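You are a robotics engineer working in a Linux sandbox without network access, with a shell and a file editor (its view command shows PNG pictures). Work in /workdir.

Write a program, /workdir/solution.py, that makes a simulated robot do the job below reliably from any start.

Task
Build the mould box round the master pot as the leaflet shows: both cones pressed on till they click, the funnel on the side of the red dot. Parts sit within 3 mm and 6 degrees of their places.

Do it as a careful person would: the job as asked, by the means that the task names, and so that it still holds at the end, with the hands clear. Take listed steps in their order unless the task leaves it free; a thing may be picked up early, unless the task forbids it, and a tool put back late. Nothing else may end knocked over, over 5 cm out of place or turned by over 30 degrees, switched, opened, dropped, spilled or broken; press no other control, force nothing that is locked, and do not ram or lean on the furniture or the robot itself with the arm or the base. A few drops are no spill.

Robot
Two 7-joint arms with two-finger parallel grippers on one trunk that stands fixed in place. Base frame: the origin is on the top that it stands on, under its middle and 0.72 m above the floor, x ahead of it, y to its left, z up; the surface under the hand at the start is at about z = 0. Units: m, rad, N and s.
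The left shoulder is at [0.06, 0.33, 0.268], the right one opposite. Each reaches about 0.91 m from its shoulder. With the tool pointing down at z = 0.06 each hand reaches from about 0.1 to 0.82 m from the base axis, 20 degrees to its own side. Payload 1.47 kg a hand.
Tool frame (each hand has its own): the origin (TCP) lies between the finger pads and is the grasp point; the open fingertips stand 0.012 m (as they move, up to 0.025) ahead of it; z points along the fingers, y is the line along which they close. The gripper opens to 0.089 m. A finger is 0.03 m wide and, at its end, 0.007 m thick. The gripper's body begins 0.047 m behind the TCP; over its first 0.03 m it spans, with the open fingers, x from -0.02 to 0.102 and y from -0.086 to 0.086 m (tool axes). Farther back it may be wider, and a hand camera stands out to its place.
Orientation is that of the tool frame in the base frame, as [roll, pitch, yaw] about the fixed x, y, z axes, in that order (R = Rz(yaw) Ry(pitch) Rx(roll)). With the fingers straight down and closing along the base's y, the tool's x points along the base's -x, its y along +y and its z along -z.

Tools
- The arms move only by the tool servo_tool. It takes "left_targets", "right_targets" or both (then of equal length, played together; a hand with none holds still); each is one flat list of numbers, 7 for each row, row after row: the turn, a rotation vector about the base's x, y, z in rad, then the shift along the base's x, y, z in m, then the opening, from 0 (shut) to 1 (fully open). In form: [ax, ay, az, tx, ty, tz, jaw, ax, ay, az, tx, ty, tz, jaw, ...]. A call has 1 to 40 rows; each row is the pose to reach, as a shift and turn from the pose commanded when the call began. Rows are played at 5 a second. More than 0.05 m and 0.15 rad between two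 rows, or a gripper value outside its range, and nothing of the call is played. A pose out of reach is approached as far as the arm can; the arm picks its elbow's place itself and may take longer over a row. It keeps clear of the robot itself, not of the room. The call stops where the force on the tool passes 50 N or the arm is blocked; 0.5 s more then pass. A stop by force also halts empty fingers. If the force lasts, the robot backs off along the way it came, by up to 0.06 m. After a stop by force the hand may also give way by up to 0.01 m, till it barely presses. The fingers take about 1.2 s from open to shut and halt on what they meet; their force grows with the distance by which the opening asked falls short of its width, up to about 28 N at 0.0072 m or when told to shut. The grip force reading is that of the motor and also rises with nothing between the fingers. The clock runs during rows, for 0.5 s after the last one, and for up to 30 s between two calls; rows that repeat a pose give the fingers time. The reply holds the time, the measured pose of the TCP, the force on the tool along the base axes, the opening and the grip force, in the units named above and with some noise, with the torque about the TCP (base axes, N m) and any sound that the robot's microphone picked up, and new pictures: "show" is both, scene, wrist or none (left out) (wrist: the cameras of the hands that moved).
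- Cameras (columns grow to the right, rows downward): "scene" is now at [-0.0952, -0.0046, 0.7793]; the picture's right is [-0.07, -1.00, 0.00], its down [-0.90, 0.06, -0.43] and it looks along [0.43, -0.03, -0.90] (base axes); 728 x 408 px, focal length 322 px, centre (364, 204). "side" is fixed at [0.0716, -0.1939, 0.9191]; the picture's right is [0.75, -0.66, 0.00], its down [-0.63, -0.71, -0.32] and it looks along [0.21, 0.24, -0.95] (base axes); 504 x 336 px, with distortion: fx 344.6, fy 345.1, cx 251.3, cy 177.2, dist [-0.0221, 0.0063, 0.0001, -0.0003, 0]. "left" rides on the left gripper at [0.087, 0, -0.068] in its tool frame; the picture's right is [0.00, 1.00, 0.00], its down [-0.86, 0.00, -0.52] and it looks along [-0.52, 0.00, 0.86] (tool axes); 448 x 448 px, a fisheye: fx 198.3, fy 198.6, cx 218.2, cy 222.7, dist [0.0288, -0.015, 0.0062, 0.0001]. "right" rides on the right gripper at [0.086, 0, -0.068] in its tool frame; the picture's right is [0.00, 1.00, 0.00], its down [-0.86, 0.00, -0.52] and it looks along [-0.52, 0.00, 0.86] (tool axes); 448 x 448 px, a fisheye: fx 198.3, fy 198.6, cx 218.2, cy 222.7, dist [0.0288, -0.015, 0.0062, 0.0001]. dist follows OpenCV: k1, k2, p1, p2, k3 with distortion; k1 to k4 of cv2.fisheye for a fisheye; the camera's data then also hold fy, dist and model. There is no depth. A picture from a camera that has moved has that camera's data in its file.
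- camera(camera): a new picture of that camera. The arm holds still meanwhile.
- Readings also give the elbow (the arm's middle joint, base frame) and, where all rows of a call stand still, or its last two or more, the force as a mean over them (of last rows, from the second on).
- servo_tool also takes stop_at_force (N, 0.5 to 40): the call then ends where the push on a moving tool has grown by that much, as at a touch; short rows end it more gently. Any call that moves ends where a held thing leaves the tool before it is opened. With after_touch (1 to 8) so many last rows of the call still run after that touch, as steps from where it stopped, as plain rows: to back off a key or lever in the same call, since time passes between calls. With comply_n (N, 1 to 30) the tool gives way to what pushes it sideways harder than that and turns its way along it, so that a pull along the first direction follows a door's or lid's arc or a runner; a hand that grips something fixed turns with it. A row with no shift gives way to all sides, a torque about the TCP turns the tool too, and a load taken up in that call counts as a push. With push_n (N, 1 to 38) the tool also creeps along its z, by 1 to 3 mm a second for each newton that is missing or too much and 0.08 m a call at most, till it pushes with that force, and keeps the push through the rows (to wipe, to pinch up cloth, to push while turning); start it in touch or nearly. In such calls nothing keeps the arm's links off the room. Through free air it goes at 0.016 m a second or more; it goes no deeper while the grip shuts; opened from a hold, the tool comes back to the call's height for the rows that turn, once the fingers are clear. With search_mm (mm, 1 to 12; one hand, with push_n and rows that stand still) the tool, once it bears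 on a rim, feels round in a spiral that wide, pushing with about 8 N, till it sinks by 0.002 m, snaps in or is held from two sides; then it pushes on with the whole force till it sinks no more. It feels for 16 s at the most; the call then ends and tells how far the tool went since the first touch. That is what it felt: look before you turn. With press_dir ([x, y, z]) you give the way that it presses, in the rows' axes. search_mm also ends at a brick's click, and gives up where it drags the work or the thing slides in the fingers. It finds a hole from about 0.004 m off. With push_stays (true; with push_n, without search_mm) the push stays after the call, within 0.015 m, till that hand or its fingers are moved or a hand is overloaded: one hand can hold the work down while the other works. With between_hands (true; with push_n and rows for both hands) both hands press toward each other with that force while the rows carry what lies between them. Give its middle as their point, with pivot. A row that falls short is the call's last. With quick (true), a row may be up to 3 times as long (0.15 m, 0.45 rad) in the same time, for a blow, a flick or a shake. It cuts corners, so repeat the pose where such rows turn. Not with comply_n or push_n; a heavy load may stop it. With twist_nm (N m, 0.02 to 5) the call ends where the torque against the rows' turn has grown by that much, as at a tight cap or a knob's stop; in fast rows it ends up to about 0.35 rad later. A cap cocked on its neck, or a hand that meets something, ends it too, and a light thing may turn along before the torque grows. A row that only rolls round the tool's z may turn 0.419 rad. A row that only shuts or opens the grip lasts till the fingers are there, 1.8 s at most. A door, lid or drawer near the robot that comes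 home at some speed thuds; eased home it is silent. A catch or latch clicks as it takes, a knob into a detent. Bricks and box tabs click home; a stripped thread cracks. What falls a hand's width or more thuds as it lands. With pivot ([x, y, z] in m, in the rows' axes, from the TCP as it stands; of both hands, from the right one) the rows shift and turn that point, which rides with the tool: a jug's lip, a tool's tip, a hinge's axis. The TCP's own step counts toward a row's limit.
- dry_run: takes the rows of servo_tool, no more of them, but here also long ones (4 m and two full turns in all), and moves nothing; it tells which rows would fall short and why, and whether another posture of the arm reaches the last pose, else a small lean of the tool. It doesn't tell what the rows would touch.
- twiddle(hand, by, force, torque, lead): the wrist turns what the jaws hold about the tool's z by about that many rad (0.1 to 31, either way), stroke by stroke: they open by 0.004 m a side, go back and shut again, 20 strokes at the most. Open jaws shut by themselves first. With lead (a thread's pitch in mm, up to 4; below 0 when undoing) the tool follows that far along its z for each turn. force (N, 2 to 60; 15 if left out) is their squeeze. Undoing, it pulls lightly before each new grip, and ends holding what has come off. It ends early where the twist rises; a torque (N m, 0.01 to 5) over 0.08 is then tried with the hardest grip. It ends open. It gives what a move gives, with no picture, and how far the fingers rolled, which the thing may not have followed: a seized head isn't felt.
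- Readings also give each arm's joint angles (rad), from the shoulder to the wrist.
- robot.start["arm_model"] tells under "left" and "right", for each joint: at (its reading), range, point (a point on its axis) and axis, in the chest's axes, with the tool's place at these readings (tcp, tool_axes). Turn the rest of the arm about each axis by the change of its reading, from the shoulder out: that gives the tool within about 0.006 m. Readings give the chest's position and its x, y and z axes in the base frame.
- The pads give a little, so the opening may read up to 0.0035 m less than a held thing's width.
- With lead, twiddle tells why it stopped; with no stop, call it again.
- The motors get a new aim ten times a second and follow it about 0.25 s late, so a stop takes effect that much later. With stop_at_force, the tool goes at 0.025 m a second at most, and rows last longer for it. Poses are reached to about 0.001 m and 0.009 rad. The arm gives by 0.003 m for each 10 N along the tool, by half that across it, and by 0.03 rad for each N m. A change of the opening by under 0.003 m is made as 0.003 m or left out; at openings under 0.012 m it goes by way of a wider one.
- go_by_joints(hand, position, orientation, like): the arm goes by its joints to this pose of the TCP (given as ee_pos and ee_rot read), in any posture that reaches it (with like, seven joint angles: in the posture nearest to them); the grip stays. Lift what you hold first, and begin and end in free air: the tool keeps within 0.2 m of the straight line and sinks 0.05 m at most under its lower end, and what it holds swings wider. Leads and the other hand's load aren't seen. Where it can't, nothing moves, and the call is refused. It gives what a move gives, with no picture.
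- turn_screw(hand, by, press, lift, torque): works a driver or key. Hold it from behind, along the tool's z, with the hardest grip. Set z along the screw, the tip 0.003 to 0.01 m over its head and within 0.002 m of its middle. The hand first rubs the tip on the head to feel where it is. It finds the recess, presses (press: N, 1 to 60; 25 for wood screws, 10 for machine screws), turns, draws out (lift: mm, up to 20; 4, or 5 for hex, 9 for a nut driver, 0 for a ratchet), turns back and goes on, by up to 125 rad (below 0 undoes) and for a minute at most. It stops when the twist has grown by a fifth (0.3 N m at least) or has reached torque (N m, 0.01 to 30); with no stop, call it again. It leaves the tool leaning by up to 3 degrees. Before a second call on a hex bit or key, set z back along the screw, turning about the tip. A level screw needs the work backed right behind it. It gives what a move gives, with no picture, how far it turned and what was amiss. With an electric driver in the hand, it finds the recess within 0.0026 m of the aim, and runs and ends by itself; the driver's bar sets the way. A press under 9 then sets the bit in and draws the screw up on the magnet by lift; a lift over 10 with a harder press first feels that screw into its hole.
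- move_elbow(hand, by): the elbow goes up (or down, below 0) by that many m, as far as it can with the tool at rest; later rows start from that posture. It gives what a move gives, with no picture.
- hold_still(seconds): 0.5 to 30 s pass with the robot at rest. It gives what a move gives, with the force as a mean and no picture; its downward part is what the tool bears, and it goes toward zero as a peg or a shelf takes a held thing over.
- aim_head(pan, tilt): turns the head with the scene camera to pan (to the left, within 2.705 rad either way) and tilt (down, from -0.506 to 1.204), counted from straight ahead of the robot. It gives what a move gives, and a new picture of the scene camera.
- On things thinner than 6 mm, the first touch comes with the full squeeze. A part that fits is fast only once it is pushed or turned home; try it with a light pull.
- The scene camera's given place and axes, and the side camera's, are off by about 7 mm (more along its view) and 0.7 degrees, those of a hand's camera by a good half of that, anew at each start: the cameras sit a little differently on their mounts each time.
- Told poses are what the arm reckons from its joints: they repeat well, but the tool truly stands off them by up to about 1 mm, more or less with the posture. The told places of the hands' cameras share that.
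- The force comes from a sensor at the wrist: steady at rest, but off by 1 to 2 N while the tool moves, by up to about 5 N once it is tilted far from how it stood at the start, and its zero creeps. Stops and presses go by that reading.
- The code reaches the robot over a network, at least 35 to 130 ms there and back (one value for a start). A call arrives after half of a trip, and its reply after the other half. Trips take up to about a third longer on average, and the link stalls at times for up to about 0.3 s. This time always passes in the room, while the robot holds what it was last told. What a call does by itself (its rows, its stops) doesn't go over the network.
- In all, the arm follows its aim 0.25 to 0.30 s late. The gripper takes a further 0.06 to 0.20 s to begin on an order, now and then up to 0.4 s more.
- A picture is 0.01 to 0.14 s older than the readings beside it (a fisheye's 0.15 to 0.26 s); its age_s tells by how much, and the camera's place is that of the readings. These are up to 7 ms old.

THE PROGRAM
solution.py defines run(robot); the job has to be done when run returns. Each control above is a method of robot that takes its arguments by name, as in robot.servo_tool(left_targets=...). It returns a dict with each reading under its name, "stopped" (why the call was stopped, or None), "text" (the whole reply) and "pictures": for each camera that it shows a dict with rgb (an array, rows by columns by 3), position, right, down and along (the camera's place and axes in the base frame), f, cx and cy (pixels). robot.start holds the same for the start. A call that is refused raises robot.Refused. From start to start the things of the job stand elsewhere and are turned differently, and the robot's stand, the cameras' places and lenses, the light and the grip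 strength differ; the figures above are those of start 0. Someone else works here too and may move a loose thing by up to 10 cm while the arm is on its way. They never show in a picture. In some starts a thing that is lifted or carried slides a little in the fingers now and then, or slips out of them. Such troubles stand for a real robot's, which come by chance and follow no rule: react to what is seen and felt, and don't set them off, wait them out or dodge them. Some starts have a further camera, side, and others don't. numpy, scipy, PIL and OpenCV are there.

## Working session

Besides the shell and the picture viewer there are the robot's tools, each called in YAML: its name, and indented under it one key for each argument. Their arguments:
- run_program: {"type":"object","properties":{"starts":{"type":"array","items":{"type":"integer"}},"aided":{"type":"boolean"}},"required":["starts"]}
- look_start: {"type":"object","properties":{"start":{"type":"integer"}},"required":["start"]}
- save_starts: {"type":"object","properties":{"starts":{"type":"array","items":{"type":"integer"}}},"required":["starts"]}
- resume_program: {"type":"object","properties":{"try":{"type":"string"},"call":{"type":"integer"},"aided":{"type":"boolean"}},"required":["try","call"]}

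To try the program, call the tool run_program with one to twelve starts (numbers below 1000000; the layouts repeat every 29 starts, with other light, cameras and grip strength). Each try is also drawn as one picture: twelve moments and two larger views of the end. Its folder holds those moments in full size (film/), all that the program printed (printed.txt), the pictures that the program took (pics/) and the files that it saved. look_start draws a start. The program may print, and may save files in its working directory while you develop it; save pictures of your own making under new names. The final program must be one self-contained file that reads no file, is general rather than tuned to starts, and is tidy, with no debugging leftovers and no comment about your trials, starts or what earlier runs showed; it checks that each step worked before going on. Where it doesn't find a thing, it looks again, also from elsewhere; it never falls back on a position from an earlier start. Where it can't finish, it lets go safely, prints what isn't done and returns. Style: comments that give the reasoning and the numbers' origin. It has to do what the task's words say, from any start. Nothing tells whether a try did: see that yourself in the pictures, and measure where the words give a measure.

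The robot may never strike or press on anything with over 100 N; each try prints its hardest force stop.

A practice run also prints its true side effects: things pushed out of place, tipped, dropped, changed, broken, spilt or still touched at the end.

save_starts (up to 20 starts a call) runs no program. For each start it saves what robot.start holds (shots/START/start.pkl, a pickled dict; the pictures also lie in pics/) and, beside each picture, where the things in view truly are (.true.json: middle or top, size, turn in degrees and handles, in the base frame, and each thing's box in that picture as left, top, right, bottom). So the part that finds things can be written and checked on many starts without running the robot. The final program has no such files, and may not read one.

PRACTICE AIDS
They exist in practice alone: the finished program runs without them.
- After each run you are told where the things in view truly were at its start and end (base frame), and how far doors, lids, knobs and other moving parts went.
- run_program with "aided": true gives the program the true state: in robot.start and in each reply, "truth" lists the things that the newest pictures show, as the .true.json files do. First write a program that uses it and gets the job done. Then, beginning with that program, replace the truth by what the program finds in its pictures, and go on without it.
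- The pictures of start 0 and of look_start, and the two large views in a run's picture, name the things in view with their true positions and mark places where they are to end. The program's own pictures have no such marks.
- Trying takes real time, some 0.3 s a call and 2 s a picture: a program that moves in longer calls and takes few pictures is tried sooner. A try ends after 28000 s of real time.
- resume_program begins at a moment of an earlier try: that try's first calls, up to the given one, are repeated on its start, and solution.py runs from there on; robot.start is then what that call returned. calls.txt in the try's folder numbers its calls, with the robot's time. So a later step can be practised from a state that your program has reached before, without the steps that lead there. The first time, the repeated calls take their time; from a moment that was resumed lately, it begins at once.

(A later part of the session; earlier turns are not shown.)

run_program:
  starts: [1012,1013,1014,1015,1016,1017,1018,1019,1020,1021,1022,1023]

```text
start 1012: the program ran to its end; ended at 834 s after 650 calls; force stops 0; side effects: none; picture: runs/068_start1012/film.png
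truly, at the start (base frame, m): master pot middle [0.198, 0.036, 0.024], turned 37.0 degrees; long wall middle [0.257, 0.215, 0.046], turned -90.0 degrees; short wall middle [0.367, 0.215, 0.046], turned -90.0 degrees; long wall middle [0.312, 0.215, 0.046], turned -90.0 degrees; short wall middle [0.422, 0.215, 0.046], turned -90.0 degrees; pouring bridge middle [0.542, -0.297, 0.012], turned -139.0 degrees; weight pin middle [0.252, -0.251, 0.01], turned -77.0 degrees; small funnel middle [0.42, -0.108, 0.021], turned -61.0 degrees; register cone middle [0.138, -0.033, 0.007], turned 45.0 degrees; register cone middle [0.516, -0.212, 0.007], turned -16.0 degrees; mould box leaflet middle [0.614, 0.033, 0.128], turned -94.0 degrees
truly, at the end (base frame, m): master pot middle [0.337, 0.001, 0.04], turned 14.0 degrees; long wall middle [0.293, 0.0, 0.046], turned -90.0 degrees; short wall middle [0.337, -0.053, 0.046], turned -180.0 degrees; long wall middle [0.381, 0.0, 0.046], turned -90.0 degrees; short wall middle [0.337, 0.053, 0.046], turned -180.0 degrees; pouring bridge middle [0.338, 0.001, 0.084], turned -90.0 degrees; weight pin middle [0.338, 0.002, 0.094], turned -42.0 degrees; small funnel middle [0.337, -0.034, 0.104], turned -62.0 degrees; register cone middle [0.364, -0.036, 0.026], turned -63.0 degrees; register cone middle [0.31, 0.036, 0.026], turned 173.0 degrees
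The mould box is built.

start 1013: the program ran to its end; ended at 690 s after 549 calls; force stops 0; side effects: none; picture: runs/068_start1013/film.png
truly, at the start (base frame, m): master pot middle [0.118, 0.093, 0.024], turned -109.0 degrees; long wall middle [0.207, 0.315, 0.046], turned -90.0 degrees; short wall middle [0.317, 0.315, 0.046], turned -90.0 degrees; long wall middle [0.262, 0.315, 0.046], turned -90.0 degrees; short wall middle [0.372, 0.315, 0.046], turned -90.0 degrees; pouring bridge middle [0.086, -0.065, 0.012], turned -96.0 degrees; weight pin middle [0.237, -0.091, 0.01], turned 174.0 degrees; small funnel middle [0.481, -0.105, 0.021], turned 171.0 degrees; register cone middle [0.183, 0.103, 0.007], turned -70.0 degrees; register cone middle [0.179, 0.029, 0.007], turned 100.0 degrees; mould box leaflet middle [0.533, 0.18, 0.128], turned -93.0 degrees
truly, at the end (base frame, m): master pot middle [0.288, 0.1, 0.04], turned -132.0 degrees; long wall middle [0.243, 0.1, 0.046], turned -90.0 degrees; short wall middle [0.287, 0.047, 0.046], turned -180.0 degrees; long wall middle [0.331, 0.1, 0.046], turned -90.0 degrees; short wall middle [0.287, 0.153, 0.046], turned 0.0 degrees; pouring bridge middle [0.288, 0.1, 0.084], turned -90.0 degrees; weight pin middle [0.287, 0.1, 0.094], turned -169.0 degrees; small funnel middle [0.287, 0.064, 0.104], turned 149.0 degrees; register cone middle [0.26, 0.136, 0.026], turned -28.0 degrees; register cone middle [0.314, 0.064, 0.026], turned -56.0 degrees; spiral plate middle [0.246, -0.798, 0.013], turned -100.0 degrees
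The mould box is built.

start 1014: the program ran to its end; ended at 707 s after 520 calls; force stops 0; side effects: none; picture: runs/068_start1014/film.png
truly, at the start (base frame, m): master pot middle [0.313, -0.077, 0.024], turned 167.0 degrees; long wall middle [0.257, 0.315, 0.046], turned -90.0 degrees; short wall middle [0.367, 0.315, 0.046], turned -90.0 degrees; long wall middle [0.312, 0.315, 0.046], turned -90.0 degrees; short wall middle [0.422, 0.315, 0.046], turned -90.0 degrees; pouring bridge middle [0.438, -0.179, 0.012], turned -156.0 degrees; weight pin middle [0.229, -0.031, 0.01], turned 69.0 degrees; small funnel middle [0.415, -0.053, 0.021], turned -103.0 degrees; register cone middle [0.082, 0.041, 0.007], turned -51.0 degrees; register cone middle [0.19, 0.09, 0.007], turned -122.0 degrees; mould box leaflet middle [0.615, 0.155, 0.128], turned -92.0 degrees
truly, at the end (base frame, m): master pot middle [0.337, 0.101, 0.04], turned 179.0 degrees; long wall middle [0.293, 0.1, 0.046], turned -90.0 degrees; short wall middle [0.337, 0.047, 0.046], turned 0.0 degrees; long wall middle [0.381, 0.1, 0.046], turned -90.0 degrees; short wall middle [0.337, 0.153, 0.046], turned -180.0 degrees; pouring bridge middle [0.336, 0.1, 0.084], turned -90.0 degrees; weight pin middle [0.336, 0.099, 0.094], turned 117.0 degrees; small funnel middle [0.337, 0.064, 0.104], turned -81.0 degrees; register cone middle [0.31, 0.136, 0.026], turned 168.0 degrees; register cone middle [0.364, 0.064, 0.026], turned 134.0 degrees
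The mould box is built.

start 1015: the program ran to its end; ended at 801 s after 574 calls; force stops 0; side effects: none; picture: runs/068_start1015/film.png
truly, at the start (base frame, m): master pot middle [0.454, -0.089, 0.024], turned 87.0 degrees; long wall middle [0.257, 0.215, 0.046], turned -90.0 degrees; short wall middle [0.367, 0.215, 0.046], turned -90.0 degrees; long wall middle [0.312, 0.215, 0.046], turned -90.0 degrees; short wall middle [0.422, 0.215, 0.046], turned -90.0 degrees; pouring bridge middle [0.138, -0.078, 0.012], turned 133.0 degrees; weight pin middle [0.281, -0.202, 0.01], turned 63.0 degrees; small funnel middle [0.253, -0.311, 0.021], turned -108.0 degrees; register cone middle [0.308, -0.133, 0.007], turned 166.0 degrees; register cone middle [0.39, -0.146, 0.007], turned 33.0 degrees; mould box leaflet middle [0.635, -0.001, 0.128], turned -91.0 degrees
truly, at the end (base frame, m): master pot middle [0.337, 0.0, 0.04], turned 103.0 degrees; long wall middle [0.293, 0.001, 0.046], turned -90.0 degrees; short wall middle [0.337, -0.053, 0.046], turned -180.0 degrees; long wall middle [0.381, 0.001, 0.046], turned -90.0 degrees; short wall middle [0.337, 0.053, 0.046], turned -180.0 degrees; pouring bridge middle [0.338, 0.0, 0.084], turned -90.0 degrees; weight pin middle [0.338, 0.0, 0.094], turned -135.0 degrees; small funnel middle [0.338, -0.036, 0.104], turned 160.0 degrees; register cone middle [0.364, -0.036, 0.026], turned -63.0 degrees; register cone middle [0.31, 0.036, 0.026], turned -35.0 degrees
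The mould box is built.

start 1016: the program ran to its end; ended at 629 s after 458 calls; force stops 0; side effects: none; picture: runs/068_start1016/film.png
truly, at the start (base frame, m): master pot middle [0.324, 0.026, 0.024], turned 37.0 degrees; long wall middle [0.257, 0.415, 0.046], turned -90.0 degrees; short wall middle [0.367, 0.415, 0.046], turned -90.0 degrees; long wall middle [0.312, 0.415, 0.046], turned -90.0 degrees; short wall middle [0.422, 0.415, 0.046], turned -90.0 degrees; pouring bridge middle [0.177, -0.106, 0.012], turned -22.0 degrees; weight pin middle [0.163, 0.212, 0.01], turned -3.0 degrees; small funnel middle [0.081, 0.088, 0.021], turned 92.0 degrees; register cone middle [0.214, 0.202, 0.007], turned -71.0 degrees; register cone middle [0.212, 0.115, 0.007], turned 92.0 degrees; mould box leaflet middle [0.581, 0.218, 0.128], turned -95.0 degrees
truly, at the end (base frame, m): master pot middle [0.336, 0.2, 0.04], turned 51.0 degrees; long wall middle [0.293, 0.2, 0.046], turned 90.0 degrees; short wall middle [0.337, 0.147, 0.046], turned 0.0 degrees; long wall middle [0.381, 0.2, 0.046], turned -90.0 degrees; short wall middle [0.337, 0.253, 0.046], turned 180.0 degrees; pouring bridge middle [0.337, 0.202, 0.084], turned -90.0 degrees; weight pin middle [0.336, 0.202, 0.094], turned -6.0 degrees; small funnel middle [0.337, 0.166, 0.104], turned 111.0 degrees; register cone middle [0.364, 0.164, 0.026], turned -60.0 degrees; register cone middle [0.31, 0.236, 0.026], turned -36.0 degrees
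The mould box is built.

start 1017: the program ran to its end; ended at 644 s after 459 calls; force stops 0; side effects: none; picture: runs/068_start1017/film.png
truly, at the start (base frame, m): master pot middle [0.425, -0.204, 0.024], turned -12.0 degrees; long wall middle [0.207, 0.265, 0.046], turned -90.0 degrees; short wall middle [0.317, 0.265, 0.046], turned -90.0 degrees; long wall middle [0.262, 0.265, 0.046], turned -90.0 degrees; short wall middle [0.372, 0.265, 0.046], turned -90.0 degrees; pouring bridge middle [0.142, -0.195, 0.012], turned -127.0 degrees; weight pin middle [0.396, -0.11, 0.01], turned 91.0 degrees; small funnel middle [0.183, 0.017, 0.021], turned -52.0 degrees; register cone middle [0.217, -0.074, 0.007], turned -37.0 degrees; register cone middle [0.147, 0.123, 0.007], turned -149.0 degrees; mould box leaflet middle [0.574, 0.092, 0.128], turned -87.0 degrees
truly, at the end (base frame, m): master pot middle [0.287, 0.051, 0.04], turned 33.0 degrees; long wall middle [0.243, 0.05, 0.046], turned -90.0 degrees; short wall middle [0.287, -0.003, 0.046], turned -180.0 degrees; long wall middle [0.331, 0.05, 0.046], turned -90.0 degrees; short wall middle [0.287, 0.103, 0.046], turned 0.0 degrees; pouring bridge middle [0.287, 0.051, 0.084], turned -90.0 degrees; weight pin middle [0.288, 0.051, 0.094], turned -49.0 degrees; small funnel middle [0.287, 0.014, 0.104], turned -2.0 degrees; register cone middle [0.314, 0.014, 0.026], turned -47.0 degrees; register cone middle [0.26, 0.086, 0.026], turned -42.0 degrees; spiral plate middle [0.246, -0.848, 0.013], turned -100.0 degrees
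The mould box is built.

start 1018: the program ran to its end; ended at 626 s after 454 calls; force stops 0; side effects: none; picture: runs/068_start1018/film.png
truly, at the start (base frame, m): master pot middle [0.153, 0.091, 0.024], turned -132.0 degrees; long wall middle [0.257, 0.315, 0.046], turned -90.0 degrees; short wall middle [0.367, 0.315, 0.046], turned -90.0 degrees; long wall middle [0.312, 0.315, 0.046], turned -90.0 degrees; short wall middle [0.422, 0.315, 0.046], turned -90.0 degrees; pouring bridge middle [0.443, -0.106, 0.012], turned 123.0 degrees; weight pin middle [0.186, -0.061, 0.01], turned -152.0 degrees; small funnel middle [0.112, -0.014, 0.021], turned 117.0 degrees; register cone middle [0.093, 0.171, 0.007], turned -88.0 degrees; register cone middle [0.362, -0.037, 0.007], turned -152.0 degrees; mould box leaflet middle [0.612, 0.038, 0.128], turned -92.0 degrees
truly, at the end (base frame, m): master pot middle [0.336, 0.101, 0.04], turned -147.0 degrees; long wall middle [0.293, 0.1, 0.046], turned -90.0 degrees; short wall middle [0.337, 0.047, 0.046], turned 0.0 degrees; long wall middle [0.381, 0.1, 0.046], turned -90.0 degrees; short wall middle [0.337, 0.153, 0.046], turned 180.0 degrees; pouring bridge middle [0.338, 0.1, 0.084], turned -90.0 degrees; weight pin middle [0.338, 0.1, 0.094], turned -159.0 degrees; small funnel middle [0.338, 0.064, 0.104], turned 61.0 degrees; register cone middle [0.31, 0.136, 0.026], turned -45.0 degrees; register cone middle [0.364, 0.064, 0.026], turned 136.0 degrees
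The mould box is built.

start 1019: the program ran to its end; ended at 641 s after 468 calls; force stops 0; side effects: none; picture: runs/068_start1019/film.png
truly, at the start (base frame, m): master pot middle [0.45, -0.01, 0.024], turned 166.0 degrees; long wall middle [0.257, 0.265, 0.046], turned -90.0 degrees; short wall middle [0.367, 0.265, 0.046], turned -90.0 degrees; long wall middle [0.312, 0.265, 0.046], turned -90.0 degrees; short wall middle [0.422, 0.265, 0.046], turned -90.0 degrees; pouring bridge middle [0.357, -0.143, 0.012], turned 16.0 degrees; weight pin middle [0.115, -0.237, 0.01], turned -119.0 degrees; small funnel middle [0.087, -0.061, 0.021], turned 163.0 degrees; register cone middle [0.453, -0.134, 0.007], turned -30.0 degrees; register cone middle [0.493, -0.194, 0.007], turned 11.0 degrees; mould box leaflet middle [0.604, 0.153, 0.128], turned -91.0 degrees
truly, at the end (base frame, m): master pot middle [0.337, 0.051, 0.04], turned 166.0 degrees; long wall middle [0.293, 0.051, 0.046], turned -90.0 degrees; short wall middle [0.337, -0.003, 0.046], turned -180.0 degrees; long wall middle [0.381, 0.051, 0.046], turned -90.0 degrees; short wall middle [0.337, 0.103, 0.046], turned 0.0 degrees; pouring bridge middle [0.337, 0.05, 0.084], turned -90.0 degrees; weight pin middle [0.338, 0.05, 0.094], turned -152.0 degrees; small funnel middle [0.338, 0.014, 0.104], turned 129.0 degrees; register cone middle [0.364, 0.014, 0.026], turned 142.0 degrees; register cone middle [0.31, 0.086, 0.026], turned 136.0 degrees
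The mould box is built.

start 1020: the program ran to its end; ended at 628 s after 477 calls; force stops 0; side effects: none; picture: runs/068_start1020/film.png
truly, at the start (base frame, m): master pot middle [0.285, -0.229, 0.024], turned 58.0 degrees; long wall middle [0.257, 0.165, 0.046], turned -90.0 degrees; short wall middle [0.367, 0.165, 0.046], turned -90.0 degrees; long wall middle [0.312, 0.165, 0.046], turned -90.0 degrees; short wall middle [0.422, 0.165, 0.046], turned -90.0 degrees; pouring bridge middle [0.433, -0.207, 0.012], turned -92.0 degrees; weight pin middle [0.396, -0.344, 0.01], turned -2.0 degrees; small funnel middle [0.141, -0.266, 0.021], turned 56.0 degrees; register cone middle [0.323, 0.063, 0.007], turned -20.0 degrees; register cone middle [0.572, -0.225, 0.007], turned 42.0 degrees; mould box leaflet middle [0.622, 0.045, 0.128], turned -88.0 degrees; votive mould middle [0.417, -0.59, 0.025], turned 90.0 degrees; votive stand leaflet middle [0.621, -0.75, 0.128], turned -90.0 degrees
truly, at the end (base frame, m): master pot middle [0.337, -0.049, 0.04], turned 74.0 degrees; long wall middle [0.293, -0.05, 0.046], turned -90.0 degrees; short wall middle [0.337, -0.103, 0.046], turned -180.0 degrees; long wall middle [0.381, -0.05, 0.046], turned -90.0 degrees; short wall middle [0.337, 0.003, 0.046], turned 180.0 degrees; pouring bridge middle [0.337, -0.049, 0.084], turned -90.0 degrees; weight pin middle [0.337, -0.049, 0.094], turned -9.0 degrees; small funnel middle [0.337, -0.086, 0.104], turned 95.0 degrees; register cone middle [0.364, -0.086, 0.026], turned -110.0 degrees; register cone middle [0.31, -0.014, 0.026], turned -17.0 degrees
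The mould box is built.

start 1021: the program ran to its end; ended at 602 s after 466 calls; force stops 0; side effects: none; picture: runs/068_start1021/film.png
truly, at the start (base frame, m): master pot middle [0.182, -0.094, 0.024], turned -113.0 degrees; long wall middle [0.257, 0.315, 0.046], turned -90.0 degrees; short wall middle [0.367, 0.315, 0.046], turned -90.0 degrees; long wall middle [0.312, 0.315, 0.046], turned -90.0 degrees; short wall middle [0.422, 0.315, 0.046], turned -90.0 degrees; pouring bridge middle [0.36, -0.247, 0.012], turned -178.0 degrees; weight pin middle [0.218, 0.124, 0.01], turned 120.0 degrees; small funnel middle [0.485, 0.146, 0.021], turned -63.0 degrees; register cone middle [0.427, 0.096, 0.007], turned -25.0 degrees; register cone middle [0.456, 0.003, 0.007], turned 93.0 degrees; mould box leaflet middle [0.63, 0.182, 0.128], turned -88.0 degrees
truly, at the end (base frame, m): master pot middle [0.336, 0.1, 0.04], turned -123.0 degrees; long wall middle [0.293, 0.1, 0.046], turned -90.0 degrees; short wall middle [0.337, 0.047, 0.046], turned 0.0 degrees; long wall middle [0.381, 0.1, 0.046], turned -90.0 degrees; short wall middle [0.337, 0.153, 0.046], turned -180.0 degrees; pouring bridge middle [0.337, 0.1, 0.084], turned -90.0 degrees; weight pin middle [0.337, 0.1, 0.094], turned 123.0 degrees; small funnel middle [0.337, 0.065, 0.104], turned -63.0 degrees; register cone middle [0.31, 0.136, 0.026], turned -20.0 degrees; register cone middle [0.364, 0.064, 0.026], turned -47.0 degrees
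The mould box is built.

start 1022: the program ran to its end; ended at 683 s after 518 calls; force stops 0; side effects: none; picture: runs/068_start1022/film.png
truly, at the start (base frame, m): master pot middle [0.16, 0.106, 0.024], turned 171.0 degrees; long wall middle [0.207, 0.315, 0.046], turned -90.0 degrees; short wall middle [0.317, 0.315, 0.046], turned -90.0 degrees; long wall middle [0.262, 0.315, 0.046], turned -90.0 degrees; short wall middle [0.372, 0.315, 0.046], turned -90.0 degrees; pouring bridge middle [0.355, -0.123, 0.012], turned 147.0 degrees; weight pin middle [0.439, 0.21, 0.01], turned 18.0 degrees; small funnel middle [0.35, -0.019, 0.014], turned 161.0 degrees; register cone middle [0.405, 0.104, 0.007], turned -85.0 degrees; register cone middle [0.411, 0.053, 0.007], turned -161.0 degrees; mould box leaflet middle [0.581, 0.091, 0.128], turned -89.0 degrees
truly, at the end (base frame, m): master pot middle [0.287, 0.1, 0.04], turned 160.0 degrees; long wall middle [0.243, 0.1, 0.046], turned -90.0 degrees; short wall middle [0.287, 0.047, 0.046], turned -180.0 degrees; long wall middle [0.331, 0.1, 0.046], turned -90.0 degrees; short wall middle [0.287, 0.153, 0.046], turned 0.0 degrees; pouring bridge middle [0.287, 0.101, 0.084], turned -90.0 degrees; weight pin middle [0.287, 0.101, 0.094], turned 144.0 degrees; small funnel middle [0.288, 0.064, 0.104], turned 120.0 degrees; register cone middle [0.314, 0.064, 0.026], turned -39.0 degrees; register cone middle [0.26, 0.136, 0.026], turned -54.0 degrees; spiral plate middle [0.246, -0.798, 0.013], turned -100.0 degrees
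The mould box is built.

start 1023: the program ran to its end; ended at 618 s after 453 calls; force stops 0; side effects: none; picture: runs/068_start1023/film.png
truly, at the start (base frame, m): master pot middle [0.144, 0.098, 0.024], turned -141.0 degrees; long wall middle [0.207, 0.315, 0.046], turned -90.0 degrees; short wall middle [0.317, 0.315, 0.046], turned -90.0 degrees; long wall middle [0.262, 0.315, 0.046], turned -90.0 degrees; short wall middle [0.372, 0.315, 0.046], turned -90.0 degrees; pouring bridge middle [0.376, -0.064, 0.012], turned 149.0 degrees; weight pin middle [0.424, -0.208, 0.01], turned 1.0 degrees; small funnel middle [0.319, -0.24, 0.021], turned -158.0 degrees; register cone middle [0.214, -0.11, 0.007], turned 69.0 degrees; register cone middle [0.15, 0.161, 0.007], turned -176.0 degrees; mould box leaflet middle [0.581, 0.072, 0.128], turned -91.0 degrees
truly, at the end (base frame, m): master pot middle [0.287, 0.101, 0.04], turned -157.0 degrees; long wall middle [0.243, 0.1, 0.046], turned -90.0 degrees; short wall middle [0.287, 0.047, 0.046], turned -180.0 degrees; long wall middle [0.331, 0.1, 0.046], turned -90.0 degrees; short wall middle [0.287, 0.153, 0.046], turned 0.0 degrees; pouring bridge middle [0.287, 0.1, 0.084], turned -90.0 degrees; weight pin middle [0.288, 0.099, 0.094], turned -144.0 degrees; small funnel middle [0.288, 0.064, 0.104], turned -137.0 degrees; register cone middle [0.26, 0.136, 0.026], turned -43.0 degrees; register cone middle [0.314, 0.064, 0.026], turned -44.0 degrees; spiral plate middle [0.246, -0.798, 0.013], turned -100.0 degrees
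The mould box is built.
```

```bash
cd /workdir && ls runs/068_start1012 && cat runs/068_start1012/printed.txt | head -30 && for d in runs/066_* runs/068_*; do echo "$d $(wc -l < $d/calls.txt) $(ls $d/pics/*.png | wc -l) $(cat $d/printed.txt | tr '\n' '|' | cut -c1-150)"; done; head -20 runs/068_start1012/calls.txt | cut -c1-260
```

```text
calls.txt
film
film.png
pics
printed.txt
solution.py
The mould box is built.
runs/066_start1000 508 78 The mould box is built.|
runs/066_start1001 605 88 The mould box is built.|
runs/066_start1002 452 72 The mould box is built.|
runs/066_start1003 476 73 The mould box is built.|
runs/066_start1004 807 107 The mould box is built.|
runs/066_start1005 457 70 The mould box is built.|
runs/066_start1006 482 73 The mould box is built.|
runs/066_start1007 1054 116 The mould box is built.|
runs/066_start1008 450 68 The mould box is built.|
runs/066_start1009 667 100 The mould box is built.|
runs/066_start1010 438 67 The mould box is built.|
runs/066_start1011 589 87 The mould box is built.|
runs/068_start1012 650 88 The mould box is built.|
runs/068_start1013 549 84 The mould box is built.|
runs/068_start1014 520 82 The mould box is built.|
runs/068_start1015 574 89 The mould box is built.|
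runs/068_start1016 458 68 The mould box is built.|
runs/068_start1017 459 70 The mould box is built.|
runs/068_start1018 454 68 The mould box is built.|
runs/068_start1019 468 70 The mould box is built.|
runs/068_start1020 477 73 The mould box is built.|
runs/068_start1021 466 70 The mould box is built.|
runs/068_start1022 518 75 The mould box is built.|
runs/068_start1023 453 68 The mould box is built.|
1 1.2 s servo_tool
2 5.4 s go_by_joints
3 6.8 s servo_tool
4 11.5 s go_by_joints
5 11.6 s camera
6 15.7 s go_by_joints
7 15.8 s dry_run
8 20.0 s servo_tool
9 21.0 s servo_tool
10 21.1 s camera
11 21.3 s dry_run
12 24.7 s servo_tool
13 25.6 s servo_tool
14 25.7 s camera
15 25.9 s dry_run
16 30.3 s servo_tool
17 31.1 s servo_tool
18 31.2 s camera
19 32.0 s dry_run
20 38.3 s servo_tool
```

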